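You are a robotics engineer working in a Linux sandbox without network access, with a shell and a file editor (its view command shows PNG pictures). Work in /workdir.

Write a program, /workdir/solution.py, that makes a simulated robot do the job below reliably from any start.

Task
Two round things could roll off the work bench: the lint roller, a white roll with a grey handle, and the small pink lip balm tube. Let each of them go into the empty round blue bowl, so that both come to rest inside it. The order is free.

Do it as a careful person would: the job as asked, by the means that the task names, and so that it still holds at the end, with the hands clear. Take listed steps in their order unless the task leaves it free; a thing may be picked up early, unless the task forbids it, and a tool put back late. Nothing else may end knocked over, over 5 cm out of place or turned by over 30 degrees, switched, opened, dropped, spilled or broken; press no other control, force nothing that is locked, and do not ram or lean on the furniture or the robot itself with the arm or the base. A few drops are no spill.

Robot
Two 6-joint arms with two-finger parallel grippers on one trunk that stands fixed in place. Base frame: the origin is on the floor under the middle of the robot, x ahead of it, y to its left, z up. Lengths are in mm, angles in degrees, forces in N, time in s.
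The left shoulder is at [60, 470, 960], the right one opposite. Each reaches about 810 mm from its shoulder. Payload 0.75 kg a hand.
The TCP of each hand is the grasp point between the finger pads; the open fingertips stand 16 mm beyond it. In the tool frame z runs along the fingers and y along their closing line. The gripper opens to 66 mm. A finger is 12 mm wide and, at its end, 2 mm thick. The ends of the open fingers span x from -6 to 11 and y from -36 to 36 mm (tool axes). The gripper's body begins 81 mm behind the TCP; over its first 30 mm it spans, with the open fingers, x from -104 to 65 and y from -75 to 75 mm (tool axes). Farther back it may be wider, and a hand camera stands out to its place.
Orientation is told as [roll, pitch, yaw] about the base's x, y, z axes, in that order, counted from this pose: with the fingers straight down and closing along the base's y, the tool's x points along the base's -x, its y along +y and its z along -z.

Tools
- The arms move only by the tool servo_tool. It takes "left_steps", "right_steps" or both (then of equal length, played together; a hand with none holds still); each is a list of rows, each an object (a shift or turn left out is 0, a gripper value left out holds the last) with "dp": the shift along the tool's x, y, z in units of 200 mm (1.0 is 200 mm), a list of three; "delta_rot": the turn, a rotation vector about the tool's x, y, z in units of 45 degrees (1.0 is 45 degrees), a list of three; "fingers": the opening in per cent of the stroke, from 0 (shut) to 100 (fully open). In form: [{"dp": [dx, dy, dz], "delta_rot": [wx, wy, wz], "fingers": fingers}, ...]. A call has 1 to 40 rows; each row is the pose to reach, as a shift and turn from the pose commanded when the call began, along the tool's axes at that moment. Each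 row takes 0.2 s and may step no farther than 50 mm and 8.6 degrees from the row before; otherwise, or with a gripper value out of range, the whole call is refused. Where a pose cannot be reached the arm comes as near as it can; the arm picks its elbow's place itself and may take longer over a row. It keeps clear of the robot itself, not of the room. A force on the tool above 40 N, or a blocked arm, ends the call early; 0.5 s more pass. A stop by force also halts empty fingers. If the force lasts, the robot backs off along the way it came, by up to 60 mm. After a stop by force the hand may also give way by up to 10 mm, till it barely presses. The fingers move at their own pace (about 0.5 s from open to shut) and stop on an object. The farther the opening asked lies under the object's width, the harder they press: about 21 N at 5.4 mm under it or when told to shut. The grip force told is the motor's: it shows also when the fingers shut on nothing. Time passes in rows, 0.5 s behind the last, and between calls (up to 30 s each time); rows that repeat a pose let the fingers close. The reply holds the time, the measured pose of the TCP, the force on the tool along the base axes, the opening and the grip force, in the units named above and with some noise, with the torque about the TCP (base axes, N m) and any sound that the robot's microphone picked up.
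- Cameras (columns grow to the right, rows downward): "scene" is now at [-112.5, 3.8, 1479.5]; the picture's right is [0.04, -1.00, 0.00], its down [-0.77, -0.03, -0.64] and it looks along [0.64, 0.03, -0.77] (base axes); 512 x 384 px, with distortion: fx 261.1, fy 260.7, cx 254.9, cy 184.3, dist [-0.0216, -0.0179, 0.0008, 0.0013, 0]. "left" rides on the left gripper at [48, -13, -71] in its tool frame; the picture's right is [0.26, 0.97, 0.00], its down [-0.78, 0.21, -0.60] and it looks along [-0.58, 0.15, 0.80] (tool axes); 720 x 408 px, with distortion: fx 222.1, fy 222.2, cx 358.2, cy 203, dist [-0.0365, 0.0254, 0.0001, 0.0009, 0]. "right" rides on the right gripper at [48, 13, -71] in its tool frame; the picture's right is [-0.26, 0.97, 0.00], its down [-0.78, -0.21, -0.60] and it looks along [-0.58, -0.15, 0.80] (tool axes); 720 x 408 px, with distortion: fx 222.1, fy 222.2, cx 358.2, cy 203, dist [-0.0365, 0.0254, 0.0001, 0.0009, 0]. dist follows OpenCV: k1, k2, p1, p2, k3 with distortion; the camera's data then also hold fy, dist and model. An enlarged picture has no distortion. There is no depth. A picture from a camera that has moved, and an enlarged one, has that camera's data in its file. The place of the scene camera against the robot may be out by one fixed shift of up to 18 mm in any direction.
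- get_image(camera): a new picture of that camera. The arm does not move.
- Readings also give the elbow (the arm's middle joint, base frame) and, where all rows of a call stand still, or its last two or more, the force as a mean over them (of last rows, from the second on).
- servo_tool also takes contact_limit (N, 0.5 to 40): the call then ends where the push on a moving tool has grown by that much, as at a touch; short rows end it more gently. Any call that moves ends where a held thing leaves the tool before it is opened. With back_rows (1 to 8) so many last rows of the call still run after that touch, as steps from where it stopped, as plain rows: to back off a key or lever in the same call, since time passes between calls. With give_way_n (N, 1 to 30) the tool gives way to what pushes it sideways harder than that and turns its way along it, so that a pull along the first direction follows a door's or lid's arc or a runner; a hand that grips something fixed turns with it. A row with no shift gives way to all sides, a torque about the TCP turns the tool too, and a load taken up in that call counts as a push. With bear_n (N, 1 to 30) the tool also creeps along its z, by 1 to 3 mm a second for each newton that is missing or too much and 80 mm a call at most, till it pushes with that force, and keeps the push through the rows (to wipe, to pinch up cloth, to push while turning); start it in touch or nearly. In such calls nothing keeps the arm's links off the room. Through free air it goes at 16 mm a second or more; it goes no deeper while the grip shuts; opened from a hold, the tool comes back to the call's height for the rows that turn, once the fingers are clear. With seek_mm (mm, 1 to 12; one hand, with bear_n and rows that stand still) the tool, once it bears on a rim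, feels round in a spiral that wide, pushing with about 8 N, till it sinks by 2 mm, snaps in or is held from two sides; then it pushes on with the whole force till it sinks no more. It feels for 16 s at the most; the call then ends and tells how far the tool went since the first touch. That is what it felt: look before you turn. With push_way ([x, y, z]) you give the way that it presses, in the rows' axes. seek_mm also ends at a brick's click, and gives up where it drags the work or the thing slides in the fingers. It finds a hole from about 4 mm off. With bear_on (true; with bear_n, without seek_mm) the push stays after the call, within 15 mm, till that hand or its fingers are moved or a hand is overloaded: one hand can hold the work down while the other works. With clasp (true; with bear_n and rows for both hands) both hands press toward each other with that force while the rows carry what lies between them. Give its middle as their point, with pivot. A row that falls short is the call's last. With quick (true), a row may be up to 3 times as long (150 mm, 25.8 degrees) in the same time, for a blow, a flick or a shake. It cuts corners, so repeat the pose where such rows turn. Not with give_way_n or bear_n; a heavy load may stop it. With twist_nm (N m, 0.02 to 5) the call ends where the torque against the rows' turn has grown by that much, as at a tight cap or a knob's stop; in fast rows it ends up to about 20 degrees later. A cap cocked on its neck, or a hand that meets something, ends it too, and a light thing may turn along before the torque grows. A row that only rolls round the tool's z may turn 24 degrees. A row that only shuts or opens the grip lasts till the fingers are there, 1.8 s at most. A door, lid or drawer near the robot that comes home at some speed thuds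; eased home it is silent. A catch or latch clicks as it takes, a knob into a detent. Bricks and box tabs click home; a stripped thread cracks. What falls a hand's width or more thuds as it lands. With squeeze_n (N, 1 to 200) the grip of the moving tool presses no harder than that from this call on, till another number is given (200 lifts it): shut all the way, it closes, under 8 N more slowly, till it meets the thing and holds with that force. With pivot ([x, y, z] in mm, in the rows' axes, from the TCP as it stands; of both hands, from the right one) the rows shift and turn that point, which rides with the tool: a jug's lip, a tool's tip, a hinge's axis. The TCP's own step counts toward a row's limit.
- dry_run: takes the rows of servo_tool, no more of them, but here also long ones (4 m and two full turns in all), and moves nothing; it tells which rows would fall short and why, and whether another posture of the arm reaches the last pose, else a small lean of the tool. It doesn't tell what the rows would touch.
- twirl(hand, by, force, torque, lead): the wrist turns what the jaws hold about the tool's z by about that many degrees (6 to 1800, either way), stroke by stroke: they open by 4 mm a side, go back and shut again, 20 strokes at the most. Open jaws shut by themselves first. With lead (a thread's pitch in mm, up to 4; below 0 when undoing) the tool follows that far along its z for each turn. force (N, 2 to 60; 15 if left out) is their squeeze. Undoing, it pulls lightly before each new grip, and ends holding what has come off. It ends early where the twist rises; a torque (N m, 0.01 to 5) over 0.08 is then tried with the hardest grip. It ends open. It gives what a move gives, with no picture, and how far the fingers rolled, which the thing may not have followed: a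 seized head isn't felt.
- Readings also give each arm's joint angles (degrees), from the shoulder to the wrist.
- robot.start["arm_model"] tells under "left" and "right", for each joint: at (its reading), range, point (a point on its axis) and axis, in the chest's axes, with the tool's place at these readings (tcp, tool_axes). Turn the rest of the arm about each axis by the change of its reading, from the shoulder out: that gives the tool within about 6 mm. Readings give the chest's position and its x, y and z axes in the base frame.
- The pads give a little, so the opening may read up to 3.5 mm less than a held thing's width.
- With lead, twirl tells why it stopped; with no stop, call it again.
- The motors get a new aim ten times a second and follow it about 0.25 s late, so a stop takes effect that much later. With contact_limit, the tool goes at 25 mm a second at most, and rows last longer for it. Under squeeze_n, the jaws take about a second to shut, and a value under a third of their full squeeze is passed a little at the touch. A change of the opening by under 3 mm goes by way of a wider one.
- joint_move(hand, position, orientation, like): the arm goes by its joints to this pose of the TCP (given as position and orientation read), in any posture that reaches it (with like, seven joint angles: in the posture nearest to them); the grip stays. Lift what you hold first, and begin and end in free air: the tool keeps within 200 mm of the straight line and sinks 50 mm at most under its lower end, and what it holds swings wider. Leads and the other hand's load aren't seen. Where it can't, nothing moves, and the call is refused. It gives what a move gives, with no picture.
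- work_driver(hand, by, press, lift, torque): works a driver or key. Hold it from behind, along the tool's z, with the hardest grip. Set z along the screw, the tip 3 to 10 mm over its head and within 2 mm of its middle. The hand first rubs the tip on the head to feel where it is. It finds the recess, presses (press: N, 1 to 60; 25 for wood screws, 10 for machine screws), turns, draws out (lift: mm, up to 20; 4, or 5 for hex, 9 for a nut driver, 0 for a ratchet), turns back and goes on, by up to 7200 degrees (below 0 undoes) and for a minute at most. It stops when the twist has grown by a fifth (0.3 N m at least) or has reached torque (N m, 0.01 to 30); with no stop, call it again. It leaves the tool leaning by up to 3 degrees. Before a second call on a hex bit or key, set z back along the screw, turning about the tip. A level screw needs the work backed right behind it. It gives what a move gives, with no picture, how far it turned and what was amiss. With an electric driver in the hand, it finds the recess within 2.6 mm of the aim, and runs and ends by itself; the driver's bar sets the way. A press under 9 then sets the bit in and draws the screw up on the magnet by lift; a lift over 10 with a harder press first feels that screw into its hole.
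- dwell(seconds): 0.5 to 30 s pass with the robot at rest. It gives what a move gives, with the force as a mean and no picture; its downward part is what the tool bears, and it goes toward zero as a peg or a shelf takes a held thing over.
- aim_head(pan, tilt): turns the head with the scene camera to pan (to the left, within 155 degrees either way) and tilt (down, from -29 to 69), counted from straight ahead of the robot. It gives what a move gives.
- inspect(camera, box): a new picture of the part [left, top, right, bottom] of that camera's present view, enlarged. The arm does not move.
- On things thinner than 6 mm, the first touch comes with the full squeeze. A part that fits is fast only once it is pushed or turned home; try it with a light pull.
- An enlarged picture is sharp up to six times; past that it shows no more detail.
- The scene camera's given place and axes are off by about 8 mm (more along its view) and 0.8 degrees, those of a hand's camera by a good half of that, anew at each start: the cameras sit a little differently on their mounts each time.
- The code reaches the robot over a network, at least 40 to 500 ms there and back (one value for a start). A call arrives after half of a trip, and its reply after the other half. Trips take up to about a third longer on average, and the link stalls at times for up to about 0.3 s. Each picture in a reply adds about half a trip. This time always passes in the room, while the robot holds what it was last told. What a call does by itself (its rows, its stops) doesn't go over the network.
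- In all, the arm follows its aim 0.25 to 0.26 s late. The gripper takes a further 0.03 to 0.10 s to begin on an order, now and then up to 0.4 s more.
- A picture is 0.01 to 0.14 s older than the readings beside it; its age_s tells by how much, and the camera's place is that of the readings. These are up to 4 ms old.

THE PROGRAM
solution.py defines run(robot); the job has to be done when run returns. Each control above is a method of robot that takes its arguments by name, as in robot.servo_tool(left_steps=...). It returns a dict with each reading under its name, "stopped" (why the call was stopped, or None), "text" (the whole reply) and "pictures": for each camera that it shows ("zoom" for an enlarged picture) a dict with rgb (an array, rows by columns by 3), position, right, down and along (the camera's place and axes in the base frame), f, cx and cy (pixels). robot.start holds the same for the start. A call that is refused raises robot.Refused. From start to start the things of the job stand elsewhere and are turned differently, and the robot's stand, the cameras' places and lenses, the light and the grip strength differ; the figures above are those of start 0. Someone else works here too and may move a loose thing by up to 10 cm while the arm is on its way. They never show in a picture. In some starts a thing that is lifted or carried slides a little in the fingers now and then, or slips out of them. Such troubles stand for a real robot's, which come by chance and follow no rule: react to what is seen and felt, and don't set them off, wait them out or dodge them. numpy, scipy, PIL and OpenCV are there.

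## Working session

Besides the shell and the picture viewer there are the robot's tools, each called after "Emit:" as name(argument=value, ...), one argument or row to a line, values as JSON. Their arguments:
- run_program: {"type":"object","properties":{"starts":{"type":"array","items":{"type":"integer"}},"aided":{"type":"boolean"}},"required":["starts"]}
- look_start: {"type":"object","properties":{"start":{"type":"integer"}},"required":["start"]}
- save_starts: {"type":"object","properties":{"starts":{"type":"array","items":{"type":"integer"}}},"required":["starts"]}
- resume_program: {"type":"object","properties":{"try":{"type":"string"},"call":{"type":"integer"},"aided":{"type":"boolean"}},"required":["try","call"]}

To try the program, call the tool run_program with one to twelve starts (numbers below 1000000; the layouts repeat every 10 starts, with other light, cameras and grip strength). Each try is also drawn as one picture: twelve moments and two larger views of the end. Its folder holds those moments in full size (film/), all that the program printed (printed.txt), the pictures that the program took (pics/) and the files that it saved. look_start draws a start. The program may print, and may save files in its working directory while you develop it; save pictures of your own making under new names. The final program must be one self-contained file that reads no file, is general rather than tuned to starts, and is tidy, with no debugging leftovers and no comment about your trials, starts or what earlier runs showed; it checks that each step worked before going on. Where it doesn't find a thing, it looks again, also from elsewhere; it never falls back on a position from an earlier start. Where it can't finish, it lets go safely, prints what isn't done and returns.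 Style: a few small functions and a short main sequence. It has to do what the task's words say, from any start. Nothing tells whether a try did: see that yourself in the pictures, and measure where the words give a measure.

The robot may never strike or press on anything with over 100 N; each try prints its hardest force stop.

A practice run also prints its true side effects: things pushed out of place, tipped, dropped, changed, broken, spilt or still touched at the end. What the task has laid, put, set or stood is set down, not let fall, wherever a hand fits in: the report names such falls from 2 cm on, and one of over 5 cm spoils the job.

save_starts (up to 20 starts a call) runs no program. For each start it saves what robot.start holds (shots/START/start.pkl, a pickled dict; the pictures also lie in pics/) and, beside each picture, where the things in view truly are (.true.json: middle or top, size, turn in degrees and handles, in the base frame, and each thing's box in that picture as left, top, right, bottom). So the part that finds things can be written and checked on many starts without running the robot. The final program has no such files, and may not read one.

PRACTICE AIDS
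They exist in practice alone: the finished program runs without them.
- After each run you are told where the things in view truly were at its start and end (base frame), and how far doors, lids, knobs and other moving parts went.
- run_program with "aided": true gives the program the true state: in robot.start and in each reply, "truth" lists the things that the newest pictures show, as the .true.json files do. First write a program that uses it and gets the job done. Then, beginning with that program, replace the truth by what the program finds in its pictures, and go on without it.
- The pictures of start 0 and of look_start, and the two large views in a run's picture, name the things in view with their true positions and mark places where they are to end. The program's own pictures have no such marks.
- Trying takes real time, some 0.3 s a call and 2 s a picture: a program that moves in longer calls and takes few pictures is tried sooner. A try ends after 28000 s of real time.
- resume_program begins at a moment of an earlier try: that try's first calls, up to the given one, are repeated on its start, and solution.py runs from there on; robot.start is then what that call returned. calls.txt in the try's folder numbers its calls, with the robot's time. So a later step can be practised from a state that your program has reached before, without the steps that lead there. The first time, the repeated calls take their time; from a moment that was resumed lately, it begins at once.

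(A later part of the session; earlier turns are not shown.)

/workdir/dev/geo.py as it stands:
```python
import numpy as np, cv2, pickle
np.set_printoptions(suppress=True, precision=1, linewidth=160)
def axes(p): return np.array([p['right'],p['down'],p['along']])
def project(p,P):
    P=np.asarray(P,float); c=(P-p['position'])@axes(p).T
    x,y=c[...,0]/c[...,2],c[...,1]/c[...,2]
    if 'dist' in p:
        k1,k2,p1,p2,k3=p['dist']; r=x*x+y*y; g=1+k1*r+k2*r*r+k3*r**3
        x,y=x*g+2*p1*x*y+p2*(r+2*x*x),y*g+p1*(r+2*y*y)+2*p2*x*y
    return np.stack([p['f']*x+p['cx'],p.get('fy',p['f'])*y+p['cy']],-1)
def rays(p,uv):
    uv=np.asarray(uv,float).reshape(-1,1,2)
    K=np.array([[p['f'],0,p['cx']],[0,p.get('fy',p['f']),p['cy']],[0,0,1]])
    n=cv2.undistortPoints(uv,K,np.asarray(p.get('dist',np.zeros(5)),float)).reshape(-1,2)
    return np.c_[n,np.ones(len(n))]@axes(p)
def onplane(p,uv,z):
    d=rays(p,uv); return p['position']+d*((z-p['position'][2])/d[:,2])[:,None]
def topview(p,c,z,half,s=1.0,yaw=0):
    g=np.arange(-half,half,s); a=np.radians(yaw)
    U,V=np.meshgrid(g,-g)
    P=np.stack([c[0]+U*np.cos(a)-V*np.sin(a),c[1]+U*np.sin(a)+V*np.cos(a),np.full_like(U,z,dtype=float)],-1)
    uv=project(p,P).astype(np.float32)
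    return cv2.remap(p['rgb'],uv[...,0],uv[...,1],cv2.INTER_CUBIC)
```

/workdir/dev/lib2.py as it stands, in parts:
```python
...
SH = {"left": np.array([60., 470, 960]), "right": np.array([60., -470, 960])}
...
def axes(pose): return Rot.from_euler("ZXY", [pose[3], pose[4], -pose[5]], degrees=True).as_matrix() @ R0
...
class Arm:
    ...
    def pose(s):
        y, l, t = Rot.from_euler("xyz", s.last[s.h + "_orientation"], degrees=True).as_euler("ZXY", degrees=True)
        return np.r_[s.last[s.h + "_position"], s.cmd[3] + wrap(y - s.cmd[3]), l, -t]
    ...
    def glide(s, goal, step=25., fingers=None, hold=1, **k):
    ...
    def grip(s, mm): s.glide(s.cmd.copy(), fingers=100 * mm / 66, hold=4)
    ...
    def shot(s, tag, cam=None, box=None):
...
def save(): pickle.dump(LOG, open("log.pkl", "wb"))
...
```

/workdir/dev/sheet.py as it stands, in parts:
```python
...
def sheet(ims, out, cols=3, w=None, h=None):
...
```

```bash
cd /workdir; cut -c1-190 runs/005*/printed.txt | sed 's/  */ /g'
```

```text
 l 2.4 at [ 260.7 377.9 1059. -29.9 -0.4 0.5] lag [ 0.7 -2.1 -1. 0.1 -0.4 0.5] F [10.8, -6.3, 4.9] gap 66.1 
 r 4.7 at [ 259.7 -379.7 1059.1 29.9 0.5 -0.1] lag [-0.3 0.3 -0.9 -0.1 0.5 -0.1] F [8.4, 4.8, 6.6] gap 66.1 
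survey {'lint': ([528.0, -178.0, 786.0], -20.0, 0), 'blue': ([566.0, 113.0, 806.0], -135.0, 0), 'pink': ([344.0, 51.0, 770.0], -135.0, 90)}
surveyzoom {'lint': ([528.0, -178.0, 786.0], -20.0, 0), 'blue': ([566.0, 113.0, 806.0], -135.0, 0), 'pink': ([344.0, 51.0, 770.0], -135.0, 90)}
 l 9.0 at [328.9 71. 961.8 -44.8 0.1 13.1] lag [-0.3 5.2 1.8 0.2 0.1 0.1] F [-8.9, 15.5, -2.6] gap 66.1 
 l 10.4 at [331.5 65.3 903.4 -44.8 -0.1 14.1] lag [ 2.3 -0.5 8.5 0.2 -0.1 1.1] F [2.4, -3.1, 6.1] gap 66.1 
high pink lip balm tube {'lint': ([528.0, -178.0, 786.0], -20.0, 0), 'blue': ([566.0, 113.0, 806.0], -135.0, 0), 'pink': ([344.0, 51.0, 770.0], -135.0, 90)}
 l 12.0 at [338.8 55.1 838.1 -45. 0. 13.6] lag [-0.7 -0.4 6.5 0. 0. 0.6] F [-4.3, 5.1, 4.0] gap 66.1 
 l 13.1 at [339. 57.1 829.4 -45. 0.3 12.6] lag [-1.2 1.2 4.3 -0. 0.3 0.2] F [-10.2, 15.3, 1.1] gap 66.1 
 l 14.1 at [338.6 56.3 829.5 -45.1 -0.1 12.6] lag [-2.1 2. 2.2 -0.2 0.2 -0.2] F [-7.5, 10.5, 1.6] gap 66.1 
low pink lip balm tube {'lint': ([528.0, -178.0, 786.0], -20.0, 0), 'blue': ([566.0, 113.0, 806.0], -135.0, 0), 'pink': ([344.0, 51.0, 770.0], -135.0, 90)}
 l 15.9 at [346.9 45.9 793.3 -45.1 -0.3 13. ] lag [-3.4 1.1 3.5 -0.2 -0.1 -0.2] F [-10.5, 13.7, 3.4] gap 46.1 
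 l 16.9 at [350. 46.5 789.8 -45. 0.2 13. ] lag [-1.7 0.9 3.3 -0.2 0.1 -0.2] F [-9.7, 12.9, 4.8] gap 46.1 
near pink lip balm tube {'lint': ([528.0, -178.0, 786.0], -20.0, 0), 'blue': ([566.0, 113.0, 806.0], -135.0, 0), 'pink': ([344.0, 51.0, 770.0], -135.0, 90)}
 l 18.2 at [350.5 45.7 786.5 -45.1 0.2 13.2] lag [-1.2 0.1 4. -0.3 0.1 0. ] F [-7.4, 10.7, 4.7] gap 46.1 
 l 19.2 at [351.2 44.9 784.4 -45.1 0.1 13.4] lag [-0.5 -0.7 5.9 -0.3 0. 0.2] F [-4.7, 5.9, 4.5] gap 46.1 
 l 20.2 at [351. 45.3 779.7 -45.1 0.2 13.3] lag [-0.7 -0.3 5.2 -0.3 0.1 0.1] F [-7.0, 10.7, 5.8] gap 46.1 
 l 21.2 at [351.3 44.8 779.7 -45.1 0.1 13.4] lag [-0.4 -0.8 9.2 -0.3 0. 0.2] F [-7.1, 9.5, 11.8] gap 45.7 
touch True
 l 23.1 at [351.4 41.6 779.3 -44.8 -0.2 14.1] lag [-0.3 -4. 8.8 -0.1 -0.3 0.9] F [-2.7, 1.8, 8.0] gap 18.2 
gripped pink lip balm tube {'lint': ([528.0, -178.0, 786.0], -20.0, 0), 'blue': ([566.0, 113.0, 806.0], -135.0, 0), 'pink': ([341.0, 46.0, 770.0], -137.0, 90)}
place [577.5 129.3 785. -35.2 0. 13. ] 26.15150970467255 8.52064935587407
 l 25.9 at [350.8 48.5 932.9 -44.6 0.5 11.4] lag [ -0.9 2.9 -17.1 0.2 0.4 -1.8] F [-1.7, 3.4, -10.2] gap 18.2 
lifted pink lip balm tube {'lint': ([528.0, -178.0, 786.0], -20.0, 0), 'blue': ([566.0, 113.0, 806.0], -135.0, 0), 'pink': ([342.0, 54.0, 924.0], -142.0, 87)}
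 l 29.1 at [484.6 193.2 938.4 -35.4 -0.4 12.7] lag [-3. 0.4 -1.6 -0.2 -0.4 -0.3] F [-15.1, 8.4, -4.4] gap 18.2 
before pink lip balm tube {'lint': ([528.0, -178.0, 786.0], -20.0, 0), 'blue': ([566.0, 113.0, 806.0], -135.0, 0), 'pink': ([474.0, 198.0, 930.0], -131.0, 88)}
 l 31.3 at [576.9 131.8 930.6 -35.2 -0.5 12.9] lag [-0.6 2.5 0.6 -0. -0.5 -0.1] F [-30.8, 20.7, -6.7] gap 18.2 
 l 32.5 at [579.9 126.5 912.9 -35.3 -0.1 13.8] lag [ 1.7 -0.4 8.5 -0.1 -0.6 0.7] F [8.2, -4.3, 7.0] gap 18.2 
 l 33.6 at [577.9 129.1 902.4 -35.3 0.2 12.7] lag [ 2.1 -0.6 5.9 -0.2 -0.4 0.4] F [9.0, -5.3, 6.1] gap 18.2 
over pink lip balm tube {'lint': ([528.0, -178.0, 786.0], -20.0, 0), 'blue': ([566.0, 113.0, 806.0], -135.0, 0), 'pink': ([567.0, 134.0, 893.0], -130.0, 88)}
 l 36.1 at [577. 128.4 821.3 -34.9 0.1 13. ] lag [ 1.6 -1.6 7.2 0.1 -0.3 0.4] F [4.9, -1.8, 4.4] gap 18.2 
 l 37.1 at [576.4 127.7 812.8 -35.3 0. 12.8] lag [ 0.5 -3.2 5. 0.1 -0.3 0.2] F [-10.2, 6.6, 2.9] gap 18.2 
in pink lip balm tube {'lint': ([528.0, -178.0, 786.0], -20.0, 0), 'blue': ([566.0, 113.0, 806.0], -135.0, 0), 'pink': ([565.0, 132.0, 803.0], -130.0, 88)}
 l 38.3 at [576.5 127.9 810.3 -35.3 0. 12.8] lag [ 0.6 -3. 6.5 0.1 -0.3 0.2] F [-1.3, 0.3, 4.9] gap 18.2 
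 l 39.4 at [576.9 127.9 806.6 -35.3 0. 12.9] lag [ 1. -3. 6.8 0.1 -0.3 0.3] F [0.6, -1.7, 4.5] gap 18.2 
 l 40.4 at [576.7 127.8 802.1 -35.4 0. 12.8] lag [ 0.8 -3.1 6.3 -0. -0.3 0.2] F [-0.9, -1.7, 4.7] gap 18.2 
 l 41.4 at [576.9 127.7 799.8 -35.4 0. 13. ] lag [ 1. -3.2 8. -0. -0.3 0.4] F [6.7, -4.6, 5.7] gap 18.2 
 l 42.5 at [577.3 127.4 795.2 -35.4 0. 13. ] lag [ 1.4 -3.5 7.4 -0. -0.3 0.4] F [5.7, -4.9, 4.5] gap 18.2 
 l 43.5 at [576.8 127.8 791.9 -35.4 0. 13. ] lag [ 0.9 -3.1 8.1 -0. -0.3 0.4] F [7.6, -4.6, 5.9] gap 18.2 
 l 44.5 at [576.7 127.9 787.4 -35.4 0. 13. ] lag [ 0.8 -3. 7.6 -0. -0.3 0.4] F [7.4, -4.6, 4.4] gap 18.2 
 l 45.5 at [577.1 127.7 784.9 -35.4 0. 13.1] lag [ 1.2 -3.2 9.1 -0. -0.3 0.5] F [6.1, -3.6, 6.2] gap 18.2 
 l 46.6 at [578. 127. 784.5 -35.4 0. 13.4] lag [ 2.1 -3.9 12.7 -0. -0.3 0.8] F [3.1, -3.9, 8.6] gap 18.2 
touch True
down pink lip balm tube {'lint': ([528.0, -178.0, 786.0], -20.0, 0), 'blue': ([566.0, 113.0, 806.0], -135.0, 0), 'pink': ([567.0, 131.0, 774.0], -123.0, 92)}
down pink lip balm tube {'lint': ([528.0, -178.0, 786.0], -20.0, 0), 'blue': ([566.0, 113.0, 806.0], -135.0, 0), 'pink': ([567.0, 131.0, 774.0], -123.0, 92)}
 l 48.6 at [578.3 126.8 782.9 -35.4 0.1 13.6] lag [ 2.4 -4.1 11.1 -0. -0.2 1. ] F [11.3, -6.6, 7.8] gap 26.1 
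 l 50.4 at [579.4 127.9 783.3 -35.1 -0.2 13.7] lag [ 3.5 -3. 11.5 0.2 -0.5 1.1] F [2.3, -2.0, 9.0] gap 33.8 
let go pink lip balm tube {'lint': ([528.0, -178.0, 786.0], -20.0, 0), 'blue': ([566.0, 113.0, 806.0], -135.0, 0), 'pink': ([564.0, 126.0, 774.0], 55.0, 90)}
 l 54.0 at [573.6 133. 966.9 -35.4 -0.1 12.7] lag [ -2.3 2.1 -13.1 -0.1 -0.4 0.1] F [-14.4, 9.6, -1.9] gap 34.0 
above pink lip balm tube {'lint': ([528.0, -178.0, 786.0], -20.0, 0), 'blue': ([560.0, 117.0, 806.0], -135.0, 0), 'pink': ([558.0, 131.0, 774.0], 55.0, 90)}
 l 57.6 at [ 261.4 381.5 1044. -30. -0.6 0.4] lag [ 1.4 1.5 -16. -0. -0.6 0.4] F [10.4, -5.8, 5.2] gap 66.1 
survey {'lint': ([528.0, -178.0, 786.0], -20.0, 0), 'blue': ([560.0, 117.0, 806.0], -135.0, 0), 'pink': ([558.0, 131.0, 774.0], 55.0, 90)}
surveyzoom {'lint': ([528.0, -178.0, 786.0], -20.0, 0), 'blue': ([560.0, 117.0, 806.0], -135.0, 0), 'pink': ([558.0, 131.0, 774.0], 55.0, 90)}
 r 60.8 at [ 491.1 -164.7 964.7 -19.8 0.4 -0.2] lag [ 0.7 -0.4 4.7 0.2 0.4 -0.2] F [-19.2, -13.3, -5.6] gap 66.1 
 r 62.2 at [ 491.8 -162.9 914.6 -19.8 0.6 -0.1] lag [ 1.4 1.4 6.6 0.2 0.6 -0.1] F [1.9, 2.2, 6.4] gap 66.1 
high lint roller {'lint': ([528.0, -178.0, 786.0], -20.0, 0), 'blue': ([560.0, 117.0, 806.0], -135.0, 0), 'pink': ([558.0, 131.0, 774.0], 55.0, 90)}
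 r 63.9 at [ 490.9 -162.8 850.1 -19.9 0.6 -0. ] lag [ 0.5 1.5 7.1 0.1 0.6 -0. ] F [3.2, 1.8, 5.2] gap 66.1 
 r 64.9 at [ 489.5 -163.8 841. -19.9 -0.1 -0.5] lag [-0.4 2. 5.1 0.2 0.5 -0.5] F [-4.4, -3.6, 4.8] gap 66.1 
low lint roller {'lint': ([588.0, -217.0, 786.0], -20.0, 0), 'blue': ([560.0, 117.0, 806.0], -135.0, 0), 'pink': ([558.0, 131.0, 774.0], 55.0, 90)}
 r 66.7 at [ 491.6 -163.3 802.4 -20.4 0.2 0.4] lag [ 0.8 3.1 5.5 -0.2 0.7 -0.1] F [3.5, 1.9, 5.0] gap 56.0 
 r 67.7 at [ 489.7 -163.6 799.7 -19.9 0.1 -0. ] lag [ 0.1 3.8 5.2 -0.1 0.8 -0.1] F [2.1, 3.0, 4.6] gap 56.0 
near lint roller {'lint': ([588.0, -217.0, 786.0], -20.0, 0), 'blue': ([560.0, 117.0, 806.0], -135.0, 0), 'pink': ([558.0, 131.0, 774.0], 55.0, 90)}
 r 69.0 at [ 489.9 -163.7 796.1 -19.9 0.1 -0.1] lag [ 0.3 3.7 5.6 -0.1 0.8 -0.2] F [2.6, 2.1, 5.0] gap 56.0 
 r 70.0 at [ 489.9 -163.6 792.3 -19.9 0.2 -0. ] lag [ 0.3 3.8 5.8 -0.1 0.9 -0.1] F [2.7, 2.0, 5.7] gap 56.0 
 r 71.0 at [ 490.2 -163.7 788.3 -19.9 0.1 -0.1] lag [ 0.6 3.7 5.8 -0.1 0.8 -0.2] F [1.5, 1.3, 5.1] gap 56.0 
touch False
 r 73.0 at [ 489.9 -164.5 786.7 -19.9 -0.1 0. ] lag [ 0.3 2.9 4.2 -0.1 0.6 -0.1] F [4.1, 1.2, 4.0] gap 0.0 
gripped lint roller {'lint': ([588.0, -217.0, 786.0], -20.0, 0), 'blue': ([560.0, 117.0, 806.0], -135.0, 0), 'pink': ([558.0, 131.0, 774.0], 55.0, 90)}
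 r 75.8 at [ 488.4 -166.7 931.4 -19.8 -2.1 -1.4] lag [ -1.2 0.7 -18.6 -0. -1.4 -1.5] F [-1.0, 0.5, -8.0] gap 0.0 
lifted lint roller {'lint': ([588.0, -217.0, 786.0], -20.0, 0), 'blue': ([560.0, 117.0, 806.0], -135.0, 0), 'pink': ([558.0, 131.0, 774.0], 55.0, 90)}
 r 79.1 at [382.6 12.1 946.3 -49.9 1. -0.5] lag [-0.3 -0. 6.3 0.1 1. -0.5] F [-2.8, -5.5, 1.0] gap 0.0 
turned lint roller {'lint': ([588.0, -217.0, 786.0], -20.0, 0), 'blue': ([560.0, 117.0, 806.0], -135.0, 0), 'pink': ([558.0, 131.0, 774.0], 55.0, 90)}
 r 81.9 at [383.2 13.7 823.5 -50. 0.5 -0.3] lag [ 0.3 1.6 6.8 -0. 0.5 -0.3] F [2.6, 4.5, 5.5] gap 0.0 
 r 83.1 at [381.9 11.9 805.3 -50. -0.4 -0. ] lag [-0.7 1.4 5.4 -0. 0.1 -0.3] F [-6.6, -7.9, 3.9] gap 0.0 
 r 84.1 at [382.5 12.6 801.3 -50. -0.3 -0.1] lag [-0.1 2.1 5.4 -0. 0.2 -0.4] F [-2.4, -3.2, 2.9] gap 0.0 
 r 85.2 at [382.8 12.5 798.1 -50. -0.2 -0.1] lag [ 0.2 2. 6.2 -0. 0.3 -0.4] F [-2.6, -3.8, 3.3] gap 0.0 
 r 86.2 at [382.9 13.1 795.2 -50. -0.1 -0.1] lag [ 0.3 2.6 7.3 -0. 0.4 -0.4] F [2.7, 4.3, 5.6] gap 0.0 
 r 87.2 at [382.7 13. 791.3 -50. -0.1 -0.1] lag [ 0.1 2.5 7.4 -0. 0.4 -0.4] F [2.4, 3.9, 4.2] gap 0.0 
 r 88.2 at [382.7 13. 787.4 -50. -0.1 -0.1] lag [ 0.1 2.5 7.5 -0. 0.4 -0.4] F [2.6, 3.0, 4.6] gap 0.0 
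set lint roller {'lint': ([588.0, -217.0, 786.0], -20.0, 0), 'blue': ([560.0, 117.0, 806.0], -135.0, 0), 'pink': ([558.0, 131.0, 774.0], 55.0, 90)}
 r 90.3 at [382.7 12.5 786.2 -50. -0.2 -0.1] lag [ 0.1 2. 6.3 -0. 0.3 -0.4] F [2.3, 2.9, 4.4] gap 7.9 
 r 92.3 at [382.2 12.1 783.1 -50. -0.5 -0. ] lag [-0.4 1.6 3.2 -0. -0. -0.3] F [-13.8, -20.6, 2.4] gap 55.8 
 r 95.3 at [381.1 10.1 937.6 -50. -0.5 -0. ] lag [ -1.5 -0.4 -42.4 -0. -0. -0.3] F [-4.6, -6.1, 1.2] gap 55.8 
left lint roller {'lint': ([588.0, -217.0, 786.0], -20.0, 0), 'blue': ([560.0, 117.0, 806.0], -135.0, 0), 'pink': ([558.0, 131.0, 774.0], 55.0, 90)}
 r 99.0 at [ 259.3 -379.8 1014.5 30. 0.7 0. ] lag [ -0.7 0.2 -45.5 0. 0.7 0. ] F [8.9, 5.4, 2.2] gap 65.9 
survey {'lint': ([588.0, -217.0, 786.0], -20.0, 0), 'blue': ([560.0, 117.0, 806.0], -135.0, 0), 'pink': ([558.0, 131.0, 774.0], 55.0, 90)}
surveyzoom {'lint': ([588.0, -217.0, 786.0], -20.0, 0), 'blue': ([560.0, 117.0, 806.0], -135.0, 0), 'pink': ([558.0, 131.0, 774.0], 55.0, 90)}
 r 102.4 at [ 548.2 -203. 918.8 -19.9 0.5 -0.4] lag [ -2.2 0.3 -41.2 0.1 0.5 -0.4] F [-22.5, -12.7, -4.3] gap 65.9 
 r 103.8 at [ 550.6 -201.9 869.3 -20. 0.7 -0.3] lag [ 0.2 1.4 -38.7 -0. 0.7 -0.3] F [4.2, 2.2, 5.0] gap 65.9 
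high lint roller {'lint': ([588.0, -217.0, 786.0], -20.0, 0), 'blue': ([560.0, 117.0, 806.0], -135.0, 0), 'pink': ([558.0, 131.0, 774.0], 55.0, 90)}
 r 105.5 at [ 550.4 -201.7 805. -20.1 0.7 -0.3] lag [ -0. 1.6 -38. -0.1 0.7 -0.3] F [4.6, 1.9, 4.9] gap 65.9 
 r 106.9 at [ 543.7 -207.6 815.3 -19.9 -1.9 -1.8] lag [ -6.7 -2.7 -65.7 -0. -1.2 -2.1] F [-0.2, -0.8, -8.1] gap 65.9 
 r 108.1 at [ 551.8 -202.6 842.5 -20. -0.1 -0.1] lag [ -5.3 -1.9 -66.2 -0. -1.3 -2.2] F [-1.6, -0.5, -8.2] gap 65.9 
low lint roller {'lint': ([588.0, -217.0, 786.0], -20.0, 0), 'blue': ([560.0, 117.0, 806.0], -135.0, 0), 'pink': ([558.0, 131.0, 774.0], 55.0, 90)}
 r 109.9 at [ 555. -200.8 825.4 -19.9 1.8 1.6] lag [ -0.7 0.6 -42.8 0. 0.5 -0.6] F [5.6, 3.4, 4.1] gap 55.8 
 r 111.2 at [ 550.1 -203.7 802.9 -20. 0.3 0.3] lag [ -1.1 0.2 -39.9 0. 0.8 -0.3] F [1.9, 1.3, 4.5] gap 55.8 
 r 112.2 at [ 548.9 -204.1 797. -20. -0.4 -0.3] lag [ -2.6 -0.6 -42.9 0. 0.4 -0.6] F [-20.4, -11.9, 1.3] gap 55.8 
near lint roller {'lint': ([588.0, -217.0, 786.0], -20.0, 0), 'blue': ([560.0, 117.0, 806.0], -135.0, 0), 'pink': ([558.0, 131.0, 774.0], 55.0, 90)}
 r 113.4 at [ 547.5 -204. 793. -20. -0.7 -0.5] lag [ -4. -0.5 -42.9 0. 0.1 -0.8] F [-18.6, -10.4, 3.0] gap 55.8 
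 r 114.4 at [ 548. -203.9 788.3 -20. -0.7 -0.6] lag [ -3.5 -0.4 -43.6 0. 0.1 -0.9] F [-17.6, -11.3, 3.6] gap 55.8 
touch False
 r 116.3 at [ 549.1 -203.2 787.4 -20.1 -0.5 -0.1] lag [ -2.4 0.3 -44.5 -0.1 0.3 -0.4] F [5.6, 2.9, 3.0] gap 26.8 
gripped lint roller {'lint': ([589.0, -217.0, 786.0], -20.0, 2), 'blue': ([560.0, 117.0, 806.0], -135.0, 0), 'pink': ([558.0, 131.0, 774.0], 55.0, 90)}
 r 118.5 at [ 546.6 -204.5 881.2 -20.1 -2.4 -1.7] lag [ -4.9 -1. -68.8 -0.1 -1.6 -2. ] F [0.6, 0.5, -8.9] gap 27.4 
lifted lint roller {'lint': ([579.0, -216.0, 850.0], -21.0, 33), 'blue': ([560.0, 117.0, 806.0], -135.0, 0), 'pink': ([558.0, 131.0, 774.0], 55.0, 90)}
 r 122.3 at [382.1 11.3 897.9 -49.6 0.1 -0.2] lag [ -0.8 -0.8 -42.1 0.4 0.1 -0.2] F [-17.2, -26.3, -5.0] gap 28.3 
turned lint roller {'lint': ([396.0, -7.0, 848.0], -52.0, 46), 'blue': ([560.0, 117.0, 806.0], -135.0, 0), 'pink': ([558.0, 131.0, 774.0], 55.0, 90)}
 r 125.1 at [382.6 15.9 786.2 -49.9 0.7 -0.4] lag [ -0.3 3.8 -31.2 0.1 0.7 -0.4] F [2.7, 7.6, 10.8] gap 28.1 
 r 126.4 at [379.8 8.5 786.3 -49.8 -1.3 0.3] lag [ -3.4 0.2 -52.3 0.3 -0.6 -0.1] F [5.8, 11.3, -3.0] gap 28.1 
 r 127.6 at [380.7 5.9 792.6 -50.1 -1.8 0.4] lag [ -5.6 -6. -67.1 0.2 -2.4 0.3] F [-0.8, 0.4, -9.2] gap 28.1 
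 r 128.6 at [381.1 6.4 793.5 -50.2 -1.7 0.4] lag [ -5.2 -5.5 -62.2 0.1 -2.3 0.3] F [0.6, -0.3, -6.5] gap 28.1 
 r 129.6 at [382.2 7.4 793.8 -50.2 -1.3 0.3] lag [ -4.1 -4.5 -57.9 0.1 -1.9 0.2] F [3.7, 6.1, -3.0] gap 28.3 
 r 130.7 at [382.9 8.3 793.9 -50.2 -0.9 0.3] lag [ -3.4 -3.6 -53.8 0.1 -1.5 0.2] F [2.5, 3.9, -2.3] gap 28.3 
 r 131.7 at [384. 9.7 793.8 -50.3 -0.4 0.1] lag [ -2.3 -2.2 -49.9 -0. -1. 0. ] F [7.6, 11.4, 0.6] gap 28.3 
 r 132.7 at [384.5 10.5 793.7 -50.3 -0.1 -0. ] lag [ -1.8 -1.4 -46. -0. -0.7 -0.1] F [9.3, 14.3, 1.9] gap 28.3 
 r 133.7 at [384.1 11.3 791.3 -50.2 0.2 0. ] lag [ -2.2 -0.6 -44.4 0.1 -0.4 -0.1] F [8.8, 12.7, 3.0] gap 28.1 
 r 134.8 at [384.7 12.3 791.5 -50.3 0.5 -0.1] lag [ -1.6 0.4 -40.3 -0. -0.1 -0.2] F [4.6, 6.1, 5.1] gap 28.1 
 r 135.8 at [385.4 13.4 791.1 -50.3 0.8 -0.2] lag [ -0.9 1.5 -36.7 -0. 0.2 -0.3] F [1.0, 0.6, 6.6] gap 28.1 
 r 136.8 at [385.2 14.4 787.8 -50.2 1. -0.3] lag [ -1.1 2.5 -36.3 0.1 0.4 -0.4] F [-7.3, -10.2, 6.0] gap 28.1 
set lint roller {'lint': ([410.0, -16.0, 787.0], -52.0, 13), 'blue': ([560.0, 117.0, 806.0], -135.0, 0), 'pink': ([558.0, 131.0, 774.0], 55.0, 90)}
 r 138.8 at [385. 13.5 784.9 -50.2 0.8 -0.2] lag [ -1.3 1.6 -39.2 0.1 0.2 -0.3] F [-1.0, -1.9, 5.1] gap 36.2 
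 r 140.7 at [384.7 13.4 783.3 -50.2 0.6 -0.1] lag [ -1.6 1.5 -40.8 0.1 -0. -0.2] F [-11.4, -17.2, 2.1] gap 56.2 
 r 143.8 at [385.2 13.3 941.5 -50.3 1.4 -0.4] lag [ -1.1 1.4 -38.5 -0. 0.8 -0.5] F [-1.9, -3.9, 1.7] gap 56.2 
left lint roller {'lint': ([411.0, -23.0, 786.0], -52.0, 0), 'blue': ([560.0, 117.0, 806.0], -135.0, 0), 'pink': ([558.0, 131.0, 774.0], 55.0, 90)}
 r 147.4 at [ 259.6 -379.1 1014. 29.9 0.5 0.1] lag [ -0.4 0.9 -46. -0.1 0.5 0.1] F [9.0, 5.0, 2.2] gap 66.1 
survey {'lint': ([411.0, -23.0, 786.0], -52.0, 0), 'blue': ([560.0, 117.0, 806.0], -135.0, 0), 'pink': ([558.0, 131.0, 774.0], 55.0, 90)}
surveyzoom {'lint': ([411.0, -23.0, 786.0], -52.0, 0), 'blue': ([560.0, 117.0, 806.0], -135.0, 0), 'pink': ([558.0, 131.0, 774.0], 55.0, 90)}
 l 2.1 at [ 261.7 377.7 1060.4 -30. -0.1 0.5] lag [ 1.7 -2.3 0.4 -0. -0.1 0.5] F [9.8, -6.0, 4.8] gap 66.0 
< truncated lines 130-138 >
... 786.0], 122.0, 0), 'blue': ([636.0, 113.0, 806.0], -135.0, 0), 'pink': ([415.0, 51.0, 770.0], -135.0, 90)}
 l 16.7 at [420. 47.4 792.3 -45. -0.1 28.9] lag [-1.9 1.4 2.5 -0.2 0.1 -0.4] F [-10.6, 11.5, 5.9] gap 46.0 
 l 17.8 at [420.1 47.5 790.3 -45. -0.1 28.9] lag [-1.1 2.2 2.8 -0.2 0. -0.5] F [-8.4, 11.5, 4.9] gap 46.0 
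near pink lip balm tube {'lint': ([521.0, -90.0, 786.0], 122.0, 0), 'blue': ([636.0, 113.0, 806.0], -135.0, 0), 'pink': ([415.0, 51.0, 770.0], -135.0, 90)}
 l 19.4 at [421.2 46.7 786.9 -45. 0. 29.2] lag [ 0. 1.4 3.4 -0.2 0.1 -0.2] F [-5.5, 7.9, 4.7] gap 46.0 
 l 20.5 at [421.7 46.8 782.6 -45. 0. 29.1] lag [ 0.5 1.5 3.1 -0.2 0.1 -0.3] F [-6.7, 8.5, 5.2] gap 46.0 
 l 21.6 at [422.2 46.4 780.1 -44.9 0.1 29.4] lag [ 1. 1.1 4.6 -0. 0.2 0. ] F [-3.9, 5.2, 4.3] gap 46.0 
 l 22.8 at [422.5 46.2 779.9 -44.6 -0.1 29.5] lag [1.3 0.9 8.4 0.2 0. 0.1] F [-9.4, 13.4, 13.1] gap 46.0 
touch True
 l 24.7 at [425.2 45.5 779.4 -44.6 -0.1 30.1] lag [4. 0.2 7.9 0.3 0. 0.7] F [-5.7, 9.5, 6.7] gap 18.0 
gripped pink lip balm tube {'lint': ([521.0, -90.0, 786.0], 122.0, 0), 'blue': ([636.0, 113.0, 806.0], -135.0, 0), 'pink': ([424.0, 60.0, 770.0], -128.0, 90)}
place [646.5 130. 785. -31.8 0. 29. ] 17.239579837564065 7.371906935102629
 l 27.8 at [419.8 48.4 931.3 -44.4 0.1 27.5] lag [ -1.4 3.1 -18.7 0.5 0.2 -1.9] F [-0.4, 2.6, -8.8] gap 18.0 
lifted pink lip balm tube {'lint': ([521.0, -90.0, 786.0], 122.0, 0), 'blue': ([636.0, 113.0, 806.0], -135.0, 0), 'pink': ([416.0, 61.0, 921.0], -132.0, 88)}
 l 31.2 at [550. 186.7 942.9 -31.9 -0. 29.2] lag [-3. -1.2 2.9 -0.1 -0. 0.2] F [-17.7, 8.7, -3.8] gap 18.0 
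before pink lip balm tube {'lint': ([521.0, -90.0, 786.0], 122.0, 0), 'blue': ([636.0, 113.0, 806.0], -135.0, 0), 'pink': ([545.0, 196.0, 933.0], -117.0, 90)}
 l 33.7 at [646.5 131.5 930.3 -31.8 -0.1 28.9] lag [-0. 1.5 0.3 -0.1 -0.1 -0.1] F [-29.8, 17.9, -5.2] gap 17.8 
 l 35.0 at [648.9 130.2 907.3 -31.7 -0.1 29. ] lag [ 2.3 1.7 2.6 -0. -0.2 -0.1] F [10.6, -5.6, 7.3] gap 17.8 
over pink lip balm tube {'lint': ([521.0, -90.0, 786.0], 122.0, 0), 'blue': ([636.0, 113.0, 806.0], -135.0, 0), 'pink': ([644.0, 139.0, 898.0], -118.0, 89)}
 l 37.9 at [647.1 128.1 823.1 -31.6 -0.2 29.3] lag [ 2.9 -0.2 5.7 0.2 -0.3 0.2] F [3.8, -3.0, 5.1] gap 17.8 
 l 39.1 at [645.5 129.7 813.5 -31.8 0.1 29.1] lag [ 1.9 -0.5 4.2 0.2 -0.3 0.3] F [-2.5, 2.9, 3.9] gap 17.8 
in pink lip balm tube {'lint': ([521.0, -90.0, 786.0], 122.0, 0), 'blue': ([636.0, 113.0, 806.0], -135.0, 0), 'pink': ([641.0, 139.0, 804.0], -117.0, 90)}
 l 40.6 at [645.2 130. 810.1 -31.7 0.3 29. ] lag [ 1.6 -0.2 4.8 0.3 0. 0.2] F [-0.6, 1.3, 4.5] gap 17.8 
 l 41.7 at [645.6 129.7 806.1 -31.7 0.3 29.1] lag [ 2. -0.5 4.8 0.3 0. 0.3] F [-0.3, 1.2, 5.0] gap 17.8 
 l 42.9 at [645.6 129.4 802. -31.7 0.3 29. ] lag [ 2. -0.8 4.7 0.3 0. 0.2] F [-1.2, 1.7, 3.7] gap 17.8 
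 l 44.0 at [644.4 129.2 797.2 -31.7 0.4 28.8] lag [ 0.8 -1. 3.9 0.3 0. 0. ] F [-8.1, 6.2, 5.1] gap 17.8 
 l 45.2 at [645.1 128.7 794.5 -31.7 0.3 29. ] lag [ 1.5 -1.5 5.2 0.3 0. 0.2] F [1.8, -0.3, 5.1] gap 17.8 
 l 46.3 at [644.1 128.9 787.8 -31.8 0.4 28.6] lag [ 0.5 -1.3 2.5 0.2 0. -0.2] F [-12.2, 7.5, 4.8] gap 17.8 
 l 47.5 at [643.4 128.5 784. -31.9 0.2 28.5] lag [-0.2 -1.7 2.7 0.1 -0.2 -0.3] F [-17.3, 9.1, 5.5] gap 17.8 
 l 48.6 at [644.2 128.1 783.1 -31.9 0.2 28.8] lag [ 0.6 -2.1 5.8 0.1 -0.2 0. ] F [-21.5, 12.3, 7.7] gap 17.8 
 l 49.7 at [645. 127.4 783. -31.9 0.2 29.1] lag [ 1.4 -2.8 9.7 0.1 -0.2 0.3] F [-17.9, 10.1, 7.8] gap 17.8 
touch True
down pink lip balm tube {'lint': ([521.0, -90.0, 786.0], 122.0, 0), 'blue': ([637.0, 117.0, 806.0], -135.0, 0), 'pink': ([641.0, 137.0, 774.0], -117.0, 90)}
down pink lip balm tube {'lint': ([521.0, -90.0, 786.0], 122.0, 0), 'blue': ([637.0, 117.0, 806.0], -135.0, 0), 'pink': ([641.0, 137.0, 774.0], -117.0, 90)}
 l 52.4 at [645.4 126.9 783.3 -32. 0.2 29.3] lag [ 1.8 -3.3 10. -0. -0.2 0.5] F [-18.6, 10.4, 7.5] gap 25.8 
 l 54.4 at [645.4 126.3 783.6 -32.1 0. 29.4] lag [ 1.8 -3.9 10.3 -0.1 -0.3 0.6] F [-12.2, 6.2, 8.6] gap 33.6 
let go pink lip balm tube {'lint': ([521.0, -90.0, 786.0], 122.0, 0), 'blue': ([641.0, 123.0, 806.0], -136.0, 0), 'pink': ([642.0, 138.0, 774.0], -117.0, 90)}
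 l 58.1 at [641.7 129.4 956.4 -32.3 -0.1 28. ] lag [ -1.9 -0.8 -23.6 -0.4 -0.4 -0.8] F [-8.9, 4.8, -1.3] gap 33.8 
above pink lip balm tube {'lint': ([521.0, -90.0, 786.0], 122.0, 0), 'blue': ([637.0, 126.0, 806.0], -135.0, 0), 'pink': ([638.0, 141.0, 774.0], -116.0, 90)}
 l 62.4 at [ 262.2 377.3 1040.9 -30.1 -0.3 0.5] lag [ 2.2 -2.7 -19.1 -0.1 -0.3 0.5] F [10.2, -6.7, 5.1] gap 65.8 
survey {'lint': ([521.0, -90.0, 786.0], 122.0, 0), 'blue': ([637.0, 126.0, 806.0], -135.0, 0), 'pink': ([638.0, 141.0, 774.0], -116.0, 90)}
surveyzoom {'lint': ([521.0, -90.0, 786.0], 122.0, 0), 'blue': ([637.0, 126.0, 806.0], -135.0, 0), 'pink': ([638.0, 141.0, 774.0], -116.0, 90)}
 r 67.0 at [ 528.8 -135.1 952.8 118.7 -0.5 0.2] lag [-9.8 -9. -7.2 -3.3 1.5 0.2] F [6.1, 4.0, 0.9] gap 66.0 
 r 68.5 at [ 528.6 -135. 912.2 118.7 -2.2 0.5] lag [-10. -8.9 4.3 -3.3 -0.2 0.5] F [-24.8, -17.9, -5.0] gap 66.0 
high lint roller {'lint': ([521.0, -90.0, 786.0], 122.0, 0), 'blue': ([637.0, 126.0, 806.0], -135.0, 0), 'pink': ([638.0, 141.0, 774.0], -116.0, 90)}
 r 70.4 at [ 532.6 -132.6 854.3 118.7 -2.5 0.5] lag [-8. -7.7 11.3 -3.3 -0.5 0.5] F [5.7, 4.1, 6.4] gap 66.0 
 r 71.8 at [ 538.3 -127.1 838.7 122.1 -1.4 -0. ] lag [-10.2 -9.8 7.1 -3.2 0.1 0.5] F [-12.9, -10.3, 3.1] gap 66.0 
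 r 72.9 at [ 541.5 -124.2 843.3 122.1 -2.2 0.1] lag [-9.3 -9.1 7.4 -3.1 -0.1 0.6] F [-28.8, -21.4, -1.8] gap 66.0 
low lint roller {'lint': ([622.0, -82.0, 786.0], 126.0, 90), 'blue': ([637.0, 126.0, 806.0], -135.0, 0), 'pink': ([638.0, 141.0, 774.0], -116.0, 90)}
 r 75.0 at [ 542.9 -122.2 805.2 122.2 -2.7 -0. ] lag [-8.6 -7.4 10.6 -2.9 -0.8 0.6] F [5.8, 3.9, 5.4] gap 56.0 
 r 76.2 at [ 540.9 -123.6 797.9 122.2 -1.7 -0.1] lag [-9.9 -7. 8.5 -2.7 -0.5 0.5] F [-14.7, -10.4, 2.1] gap 56.0 
near lint roller {'lint': ([622.0, -82.0, 786.0], 126.0, 90), 'blue': ([637.0, 126.0, 806.0], -135.0, 0), 'pink': ([638.0, 141.0, 774.0], -116.0, 90)}
 r 77.8 at [ 540.5 -124.1 793.9 122.2 -1.5 -0.1] lag [-10.3 -7.5 8.5 -2.7 -0.3 0.5] F [-8.3, -6.0, 4.5] gap 56.0 
 r 78.9 at [ 541.5 -123.6 791.2 122.2 -1.9 -0.1] lag [-9.3 -7. 9.8 -2.7 -0.7 0.5] F [3.5, 2.4, 5.3] gap 56.0 
 r 80.1 at [ 541.4 -123.7 787.9 122.2 -1.7 -0.1] lag [-9.4 -7.1 9.7 -2.7 -0.5 0.5] F [-2.7, -3.0, 4.2] gap 56.0 
touch False
 r 82.2 at [ 541.2 -123.5 784.3 122.2 -1.2 -0.1] lag [-9.6 -6.9 6.1 -2.7 0. 0.5] F [-21.0, -14.8, 2.6] gap 0.0 
gripped lint roller {'lint': ([622.0, -82.0, 786.0], 126.0, 90), 'blue': ([637.0, 126.0, 806.0], -135.0, 0), 'pink': ([638.0, 141.0, 774.0], -116.0, 90)}
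 r 84.9 at [ 541. -123.6 912.4 122.2 -1.8 -0.1] lag [ -9.8 -7. -37.6 -2.7 -0.6 0.5] F [-5.8, -3.7, 0.9] gap 0.0 
lifted lint roller {'lint': ([622.0, -82.0, 786.0], 126.0, 90), 'blue': ([637.0, 126.0, 806.0], -135.0, 0), 'pink': ([638.0, 141.0, 774.0], -116.0, 90)}
 r 86.4 at [ 534.4 -124.3 883.6 115.5 1.6 -0.6] lag [ 62.6 -112.6 -58.3 133.1 -6.3 -0.5] F [11.1, 7.7, -4.2] gap 0.0 
 r 88.4 at [ 526.8 -153.3 883. 84. 4.4 3.1] lag [ 72.9 -165.4 -57. 134. -5.6 3.1] F [6.7, 4.6, -4.3] gap 0.0 
turned lint roller {'lint': ([622.0, -82.0, 786.0], 126.0, 90), 'blue': ([637.0, 126.0, 806.0], -135.0, 0), 'pink': ([638.0, 141.0, 774.0], -116.0, 90)}
 r 91.5 at [ 547.9 -142.5 781. 83.6 2.6 4.5] lag [ 94. -154.6 -33.3 133.6 -7.4 4.5] F [-18.0, -11.0, 3.7] gap 0.0 
 r 96.8 at [ 493.1 -315.1 772.6 -49.4 25.1 -3.1] lag [ 133.2 -481.8 -65. 134.2 7.7 1.4] F [14.8, 2.7, -9.3] gap 0.0 
 r 101.9 at [ 294.3 -555.1 763.7 -51.4 12.6 -0.6] lag [ -28.1 -1034.8 -104.2 132.7 9.6 0.9] F [10.4, -4.2, -11.7] gap 0.0 
 r 103.0 at [ 284.7 -565.5 762.9 -51.2 11.8 -0.6] lag [ -36. -1059.4 -106.4 133. 9.5 0.8] F [9.9, -3.9, -12.1] gap 0.0 
set lint roller {'lint': ([622.0, -82.0, 786.0], 126.0, 90), 'blue': ([637.0, 126.0, 806.0], -135.0, 0), 'pink': ([638.0, 141.0, 774.0], -116.0, 90)}
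 r 106.4 at [ 283.3 -565.9 762.7 -51.2 11.4 -0.7] lag [ -37.4 -1059.8 -106.6 133. 9.1 0.7] F [0.9, -2.1, -1.6] gap 8.0 
 r 108.3 at [ 282.9 -566.1 762.6 -51.3 11.3 -0.8] lag [ -37.8 -1060. -106.7 132.9 9. 0.6] F [-2.0, -0.7, -1.5] gap 55.8 
 r 110.9 at [ 265.6 -571.5 869.8 -51.1 11.7 -1.2] lag [ -55.1 -1065.4 -110.2 133. 9.4 0.2] F [1.2, 1.2, -12.3] gap 55.8 
left lint roller {'lint': ([622.0, -82.0, 786.0], 126.0, 90), 'blue': ([637.0, 126.0, 806.0], -135.0, 0), 'pink': ([638.0, 141.0, 774.0], -116.0, 90)}
 r 115.7 at [ 619.8 -290.1 993.9 62.6 -4.5 7.1] lag [ 340.8 -183.2 -41.1 99.6 -5.2 7.6] F [-4.3, -2.2, 1.2] gap 65.8 
 r 116.7 at [ 619.3 -289.9 965.9 62.9 -2.3 4.9] lag [359.3 90.1 -94.1 32.9 -2.3 4.9] F [9.9, 2.8, -3.2] gap 65.8 
survey {'lint': ([622.0, -82.0, 786.0], 126.0, 90), 'blue': ([637.0, 126.0, 806.0], -135.0, 0), 'pink': ([638.0, 141.0, 774.0], -116.0, 90)}
surveyzoom {'lint': ([622.0, -82.0, 786.0], 126.0, 90), 'blue': ([637.0, 126.0, 806.0], -135.0, 0), 'pink': ([638.0, 141.0, 774.0], -116.0, 90)}
 r 118.3 at [ 621. -288.2 993.3 63.4 -4.9 7.2] lag [ 24. -138.6 33.3 -62.6 25.1 7.2] F [-8.0, -3.2, -0.3] gap 65.8 
 r 119.9 at [ 590.5 -270.7 901.7 64.1 -2.3 4.4] lag [ -6.5 -121.1 9.8 -61.9 27.7 4.4] F [3.7, 0.9, -6.4] gap 65.8 
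high lint roller {'lint': ([622.0, -82.0, 786.0], 126.0, 90), 'blue': ([637.0, 126.0, 806.0], -135.0, 0), 'pink': ([638.0, 141.0, 774.0], -116.0, 90)}
 r 121.8 at [ 606.2 -264. 869.2 63.9 -4.9 7. ] lag [ -17.1 -133.5 33.6 -62.1 25.1 7. ] F [6.5, 2.0, 6.1] gap 65.8 
 r 125.6 at [ 711.2 -197.5 804.2 100.4 -42.9 28.7] lag [ 70.9 -200.5 2.1 -87.7 12.3 35.7] F [-26.6, -5.8, 7.1] gap 65.8 
 r 127.1 at [ 724.3 -163.8 832.2 110.3 -43.5 19.2] lag [ 171.9 -233.7 -1.3 -103.4 -1.2 54.9] F [-0.4, -0.7, 3.8] gap 65.8 
 r 128.1 at [ 722. -159.6 829. 112.1 -42.9 17.3] lag [ 270.6 -262.8 -7.9 -117.2 -14.1 72.2] F [-16.2, -5.9, 2.8] gap 65.8 
 r 129.2 at [ 719.5 -152.1 827.8 115.2 -42.6 13.5] lag [ 366.9 -284.4 -15.8 -128.1 -26.7 85.7] F [1.8, -0.3, -0.1] gap 65.8 
low lint roller {'lint': ([622.0, -82.0, 786.0], 126.0, 90), 'blue': ([637.0, 126.0, 806.0], -135.0, 0), 'pink': ([638.0, 141.0, 774.0], -116.0, 90)}
 r 130.7 at [ 720.2 -144.3 829.1 117.3 -43.8 10.8] lag [ 441.6 -314.3 11.3 -136.8 -40.4 96.6] F [1.3, -0.1, -2.2] gap 55.8 
 r 131.7 at [ 721.2 -140.5 831.6 118.7 -44.6 9. ] lag [ 517.3 -340.5 42.9 -144.1 -55.1 105.6] F [10.6, 2.9, -3.1] gap 55.8 
 r 132.6 at [ 722.6 -139.4 832.6 119.2 -45.2 8.2] lag [ 594.3 -365.5 75.5 -150.9 -70.3 113.8] F [10.0, 1.8, -3.1] gap 55.8 
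near lint roller {'lint': ([622.0, -82.0, 786.0], 126.0, 90), 'blue': ([637.0, 126.0, 806.0], -135.0, 0), 'pink': ([638.0, 141.0, 774.0], -116.0, 90)}
 r 134.1 at [ 721.3 -137. 832.8 119.5 -45.1 7.9] lag [ 593. -363.1 79.7 -150.5 -70.2 113.5] F [11.8, 4.0, -4.5] gap 55.8 
touch True
 r 136.3 at [ 720.2 -137.1 831.8 119.3 -45. 7.8] lag [ 591.9 -363.2 78.7 -150.8 -70.1 113.4] F [16.5, 6.0, -4.3] gap 0.0 
gripped lint roller {'lint': ([622.0, -82.0, 786.0], 126.0, 90), 'blue': ([637.0, 126.0, 806.0], -135.0, 0), 'pink': ([638.0, 141.0, 774.0], -116.0, 90)}
 r 137.8 at [ 727.4 -148.4 834.7 119.7 -46. 7.6] lag [ 599.1 -374.5 -115.3 -150.4 -71.1 113.2] F [6.4, 3.0, 1.3] gap 0.0 
lifted lint roller {'lint': ([622.0, -82.0, 786.0], 126.0, 90), 'blue': ([637.0, 126.0, 806.0], -135.0, 0), 'pink': ([638.0, 141.0, 774.0], -116.0, 90)}
 r 139.1 at [ 725.6 -149.1 833.6 119.7 -45.5 8.3] lag [ 483.6 -300.5 -112.9 -38.6 -65.3 77. ] F [2.3, 2.2, -2.0] gap 0.0 
 r 140.1 at [ 724.7 -149.7 832.2 120.2 -44.9 8.3] lag [ 369. -226.3 -110.8 73.7 -59.4 40.2] F [-11.3, -2.5, -1.4] gap 0.0 
 r 141.0 at [ 723.7 -150. 831.8 119.2 -44.3 9.4] lag [ 269.8 -162.1 -108.2 169.2 -54.3 9.4] F [-2.6, 0.5, -2.6] gap 0.0 
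turned lint roller {'lint': ([622.0, -82.0, 786.0], 126.0, 90), 'blue': ([637.0, 126.0, 806.0], -135.0, 0), 'pink': ([638.0, 141.0, 774.0], -116.0, 90)}
 r 142.3 at [ 723.5 -150.1 832.1 119.1 -44.3 9.5] lag [ 269.6 -162.2 -29.7 169.1 -54.3 9.5] F [-3.1, 0.0, -0.5] gap 0.0 
 r 143.3 at [ 723.5 -151.9 830.7 -242.3 -43.9 10.4] lag [ 444.1 -269. -43.8 -82.9 -89.1 16.6] F [-11.0, -2.7, -3.0] gap 0.0 
 r 144.2 at [ 719.4 -152.6 828.8 -244.3 -42.3 13.4] lag [ 535.1 -326.9 -52.7 -25.2 -106.6 23. ] F [-0.8, 0.3, -4.5] gap 0.0 
 r 146.4 at [ 689.5 -118.7 847.2 -229.2 -36. -26.8] lag [ 658.9 -388.4 -47.6 -122.6 -130.6 -9.5] F [10.0, 6.3, -1.5] gap 0.0 
 r 147.5 at [ 683.5 -126.3 848.5 129.9 -34.5 -31.8] lag [ 764.7 -465.3 -56. 154.7 -151.2 -8.8] F [-4.2, -5.8, -2.7] gap 0.0 
 r 148.7 at [ 683.4 -126.4 848.7 129.8 -34.4 -32. ] lag [ 764.6 -465.4 -51.8 154.6 -151. -9. ] F [1.2, -1.1, -2.8] gap 0.0 
 r 149.8 at [ 683.5 -125.4 852.3 129.8 -34.5 -31.9] lag [ 764.7 -464.4 -44.2 154.6 -151.1 -8.9] F [1.5, 1.2, -3.5] gap 0.0 
 r 150.8 at [ 683.5 -125.3 852.5 129.8 -34.5 -31.9] lag [ 764.7 -464.3 -40. 154.6 -151.1 -8.9] F [0.7, -1.1, -3.3] gap 0.0 
 r 151.9 at [ 682. -124.8 850.9 130.1 -34. -31.8] lag [ 763.2 -463.8 -37.6 154.9 -150.6 -8.8] F [12.9, 11.2, -4.8] gap 0.0 
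 r 152.9 at [ 682. -124.7 851. 130.1 -34. -31.8] lag [ 763.2 -463.7 -33.5 154.9 -150.6 -8.8] F [13.3, 9.9, -4.4] gap 0.0 
 r 154.0 at [ 682.1 -124.7 854.5 130.1 -34. -31.8] lag [ 763.3 -463.7 -26. 154.9 -150.6 -8.8] F [-3.7, -4.6, -4.0] gap 0.0 
 r 155.2 at [ 682.6 -124.3 857.6 130. -34.3 -31.8] lag [ 763.8 -463.3 -18.9 154.8 -151. -8.8] F [9.5, 7.3, -5.4] gap 0.0 
 r 156.3 at [ 682.2 -124.7 853.8 130.1 -34.1 -32.1] lag [ 763.4 -463.7 -18.7 154.8 -150.7 -9.1] F [7.5, 5.5, -7.4] gap 0.0 
 r 157.2 at [ 681.7 -124.2 853.1 130.2 -33.9 -31.9] lag [ 762.9 -463.2 -15.4 155. -150.5 -8.9] F [6.0, 5.0, -6.1] gap 0.0 
 r 158.4 at [ 684.7 -121.5 882.3 130.3 -36. -31.9] lag [ 765.9 -460.5 17.8 155.1 -152.6 -8.9] F [-9.7, -9.8, 3.0] gap 0.0 
set lint roller {'lint': ([622.0, -82.0, 786.0], 126.0, 90), 'blue': ([637.0, 126.0, 806.0], -135.0, 0), 'pink': ([638.0, 141.0, 774.0], -116.0, 90)}
 r 160.7 at [ 684.8 -121.5 884.2 130.4 -36.3 -32. ] lag [ 766. -460.5 19.7 155.2 -152.9 -9.1] F [-5.5, -6.1, 2.4] gap 8.0 
 r 162.8 at [ 684.7 -121.3 884.1 130.4 -36.3 -32. ] lag [ 765.9 -460.3 19.6 155.2 -152.9 -9.1] F [-5.1, -4.5, 2.3] gap 55.6 
 r 165.4 at [ 650.6 -148.4 809. 132.7 -37.8 -33.6] lag [ 731.8 -487.4 -171. 157.4 -154.5 -10.6] F [-28.2, -15.2, 23.6] gap 55.6 
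left lint roller {'lint': ([622.0, -83.0, 786.0], 113.0, 90), 'blue': ([637.0, 126.0, 806.0], -135.0, 0), 'pink': ([638.0, 141.0, 774.0], -116.0, 90)}
 r 169.0 at [396.5 -76.7 832.8 169.4 -72. -77.2] lag [ 209.6 149.2 -210.1 151.1 -97. -72.3] F [1.1, -1.6, 5.0] gap 65.6 
 r 169.9 at [396.2 -77.4 834.2 170.6 -72.1 -78.7] lag [ 136.2 302.6 -225.8 140.6 -72.1 -78.7] F [2.2, -1.9, 5.8] gap 65.6 
survey {'lint': ([622.0, -83.0, 786.0], 113.0, 90), 'blue': ([637.0, 126.0, 806.0], -135.0, 0), 'pink': ([638.0, 141.0, 774.0], -116.0, 90)}
surveyzoom {'lint': ([622.0, -83.0, 786.0], 113.0, 90), 'blue': ([637.0, 126.0, 806.0], -135.0, 0), 'pink': ([638.0, 141.0, 774.0], -116.0, 90)}
```

```bash
cd /workdir; cat dev/lib2.py - > solution.py <<'E'
PARK = {"left": np.array([260., 380, 1060, -30, 0, 0]), "right": np.array([260., -380, 1060, 30, 0, 0])}
import builtins
def run(robot):
    arms = {h: Arm(robot, h) for h in SH}; L, R = arms["left"], arms["right"]
    for a in arms.values(): a.glide(PARK[a.h], 40)
    robot.aim_head(pan=0, tilt=48)
    def look(tag):
        p = robot.get_image(camera="scene")["pictures"]["scene"]
        c = np.array([p["right"], p["down"], p["along"]]) @ (L.pose()[:3] - 60 * axes(L.pose())[:, 2] - p["position"])
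        u, v = p["cx"] + p["f"] * c[0] / c[2], p["cy"] + p["f"] * c[1] / c[2]
        L.shot(tag, "scene", [int(u - 56), int(v - 42), int(u + 56), int(v + 42)])
    q = np.array([420., 0, 1000, 0, 0, -45]); q = np.array([300., 60, 1000, 0, 0, -40])
    L.glide(np.array([330., 100, 1000, -90, 0, 10])); 
    q = np.array([380., 0, 1000, -90, -45, 0]); q = np.array([400., 0, 1050, -90, 0, 0])
    L.glide(np.array([380., 60, 1050, -90, 45, 60])); look("a")
    L.glide(np.array([380., 60, 1050, -90, 0, 90])); look("top")
    L.grip(20); look("top20"); L.grip(66)
    L.glide(np.array([380., 60, 1050, -90, 0, 60])); look("b")
    L.glide(np.array([380., 60, 1050, -90, -45, 60])); look("c")
    L.glide(np.array([380., 60, 1050, -90, 0, 60]))
    L.glide(np.array([300., 160, 1000, -20, 0, 0])); look("d")
    print(robot.servo_tool(left_steps=[{"dp": [-0.2 * k, 0, -0.1 * k]} for k in range(1, 9)])["text"][:700])
    save()
E
python3 - <<'E'
import sys; sys.path.insert(0,'dev')
from geo import *; from sheet import sheet
ims=[]
for r in ('005_start0','005_start6'):
    L=pickle.load(open(f'runs/{r}/log.pkl','rb'))
    ims+=[e['pic']['rgb'][...,::-1] for e in L if e['tag'] in('down pink lip balm tube','over pink lip balm tube')]
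sheet(ims,'pics/a.png',3,560,420)
E
```

```text
(no output)
```

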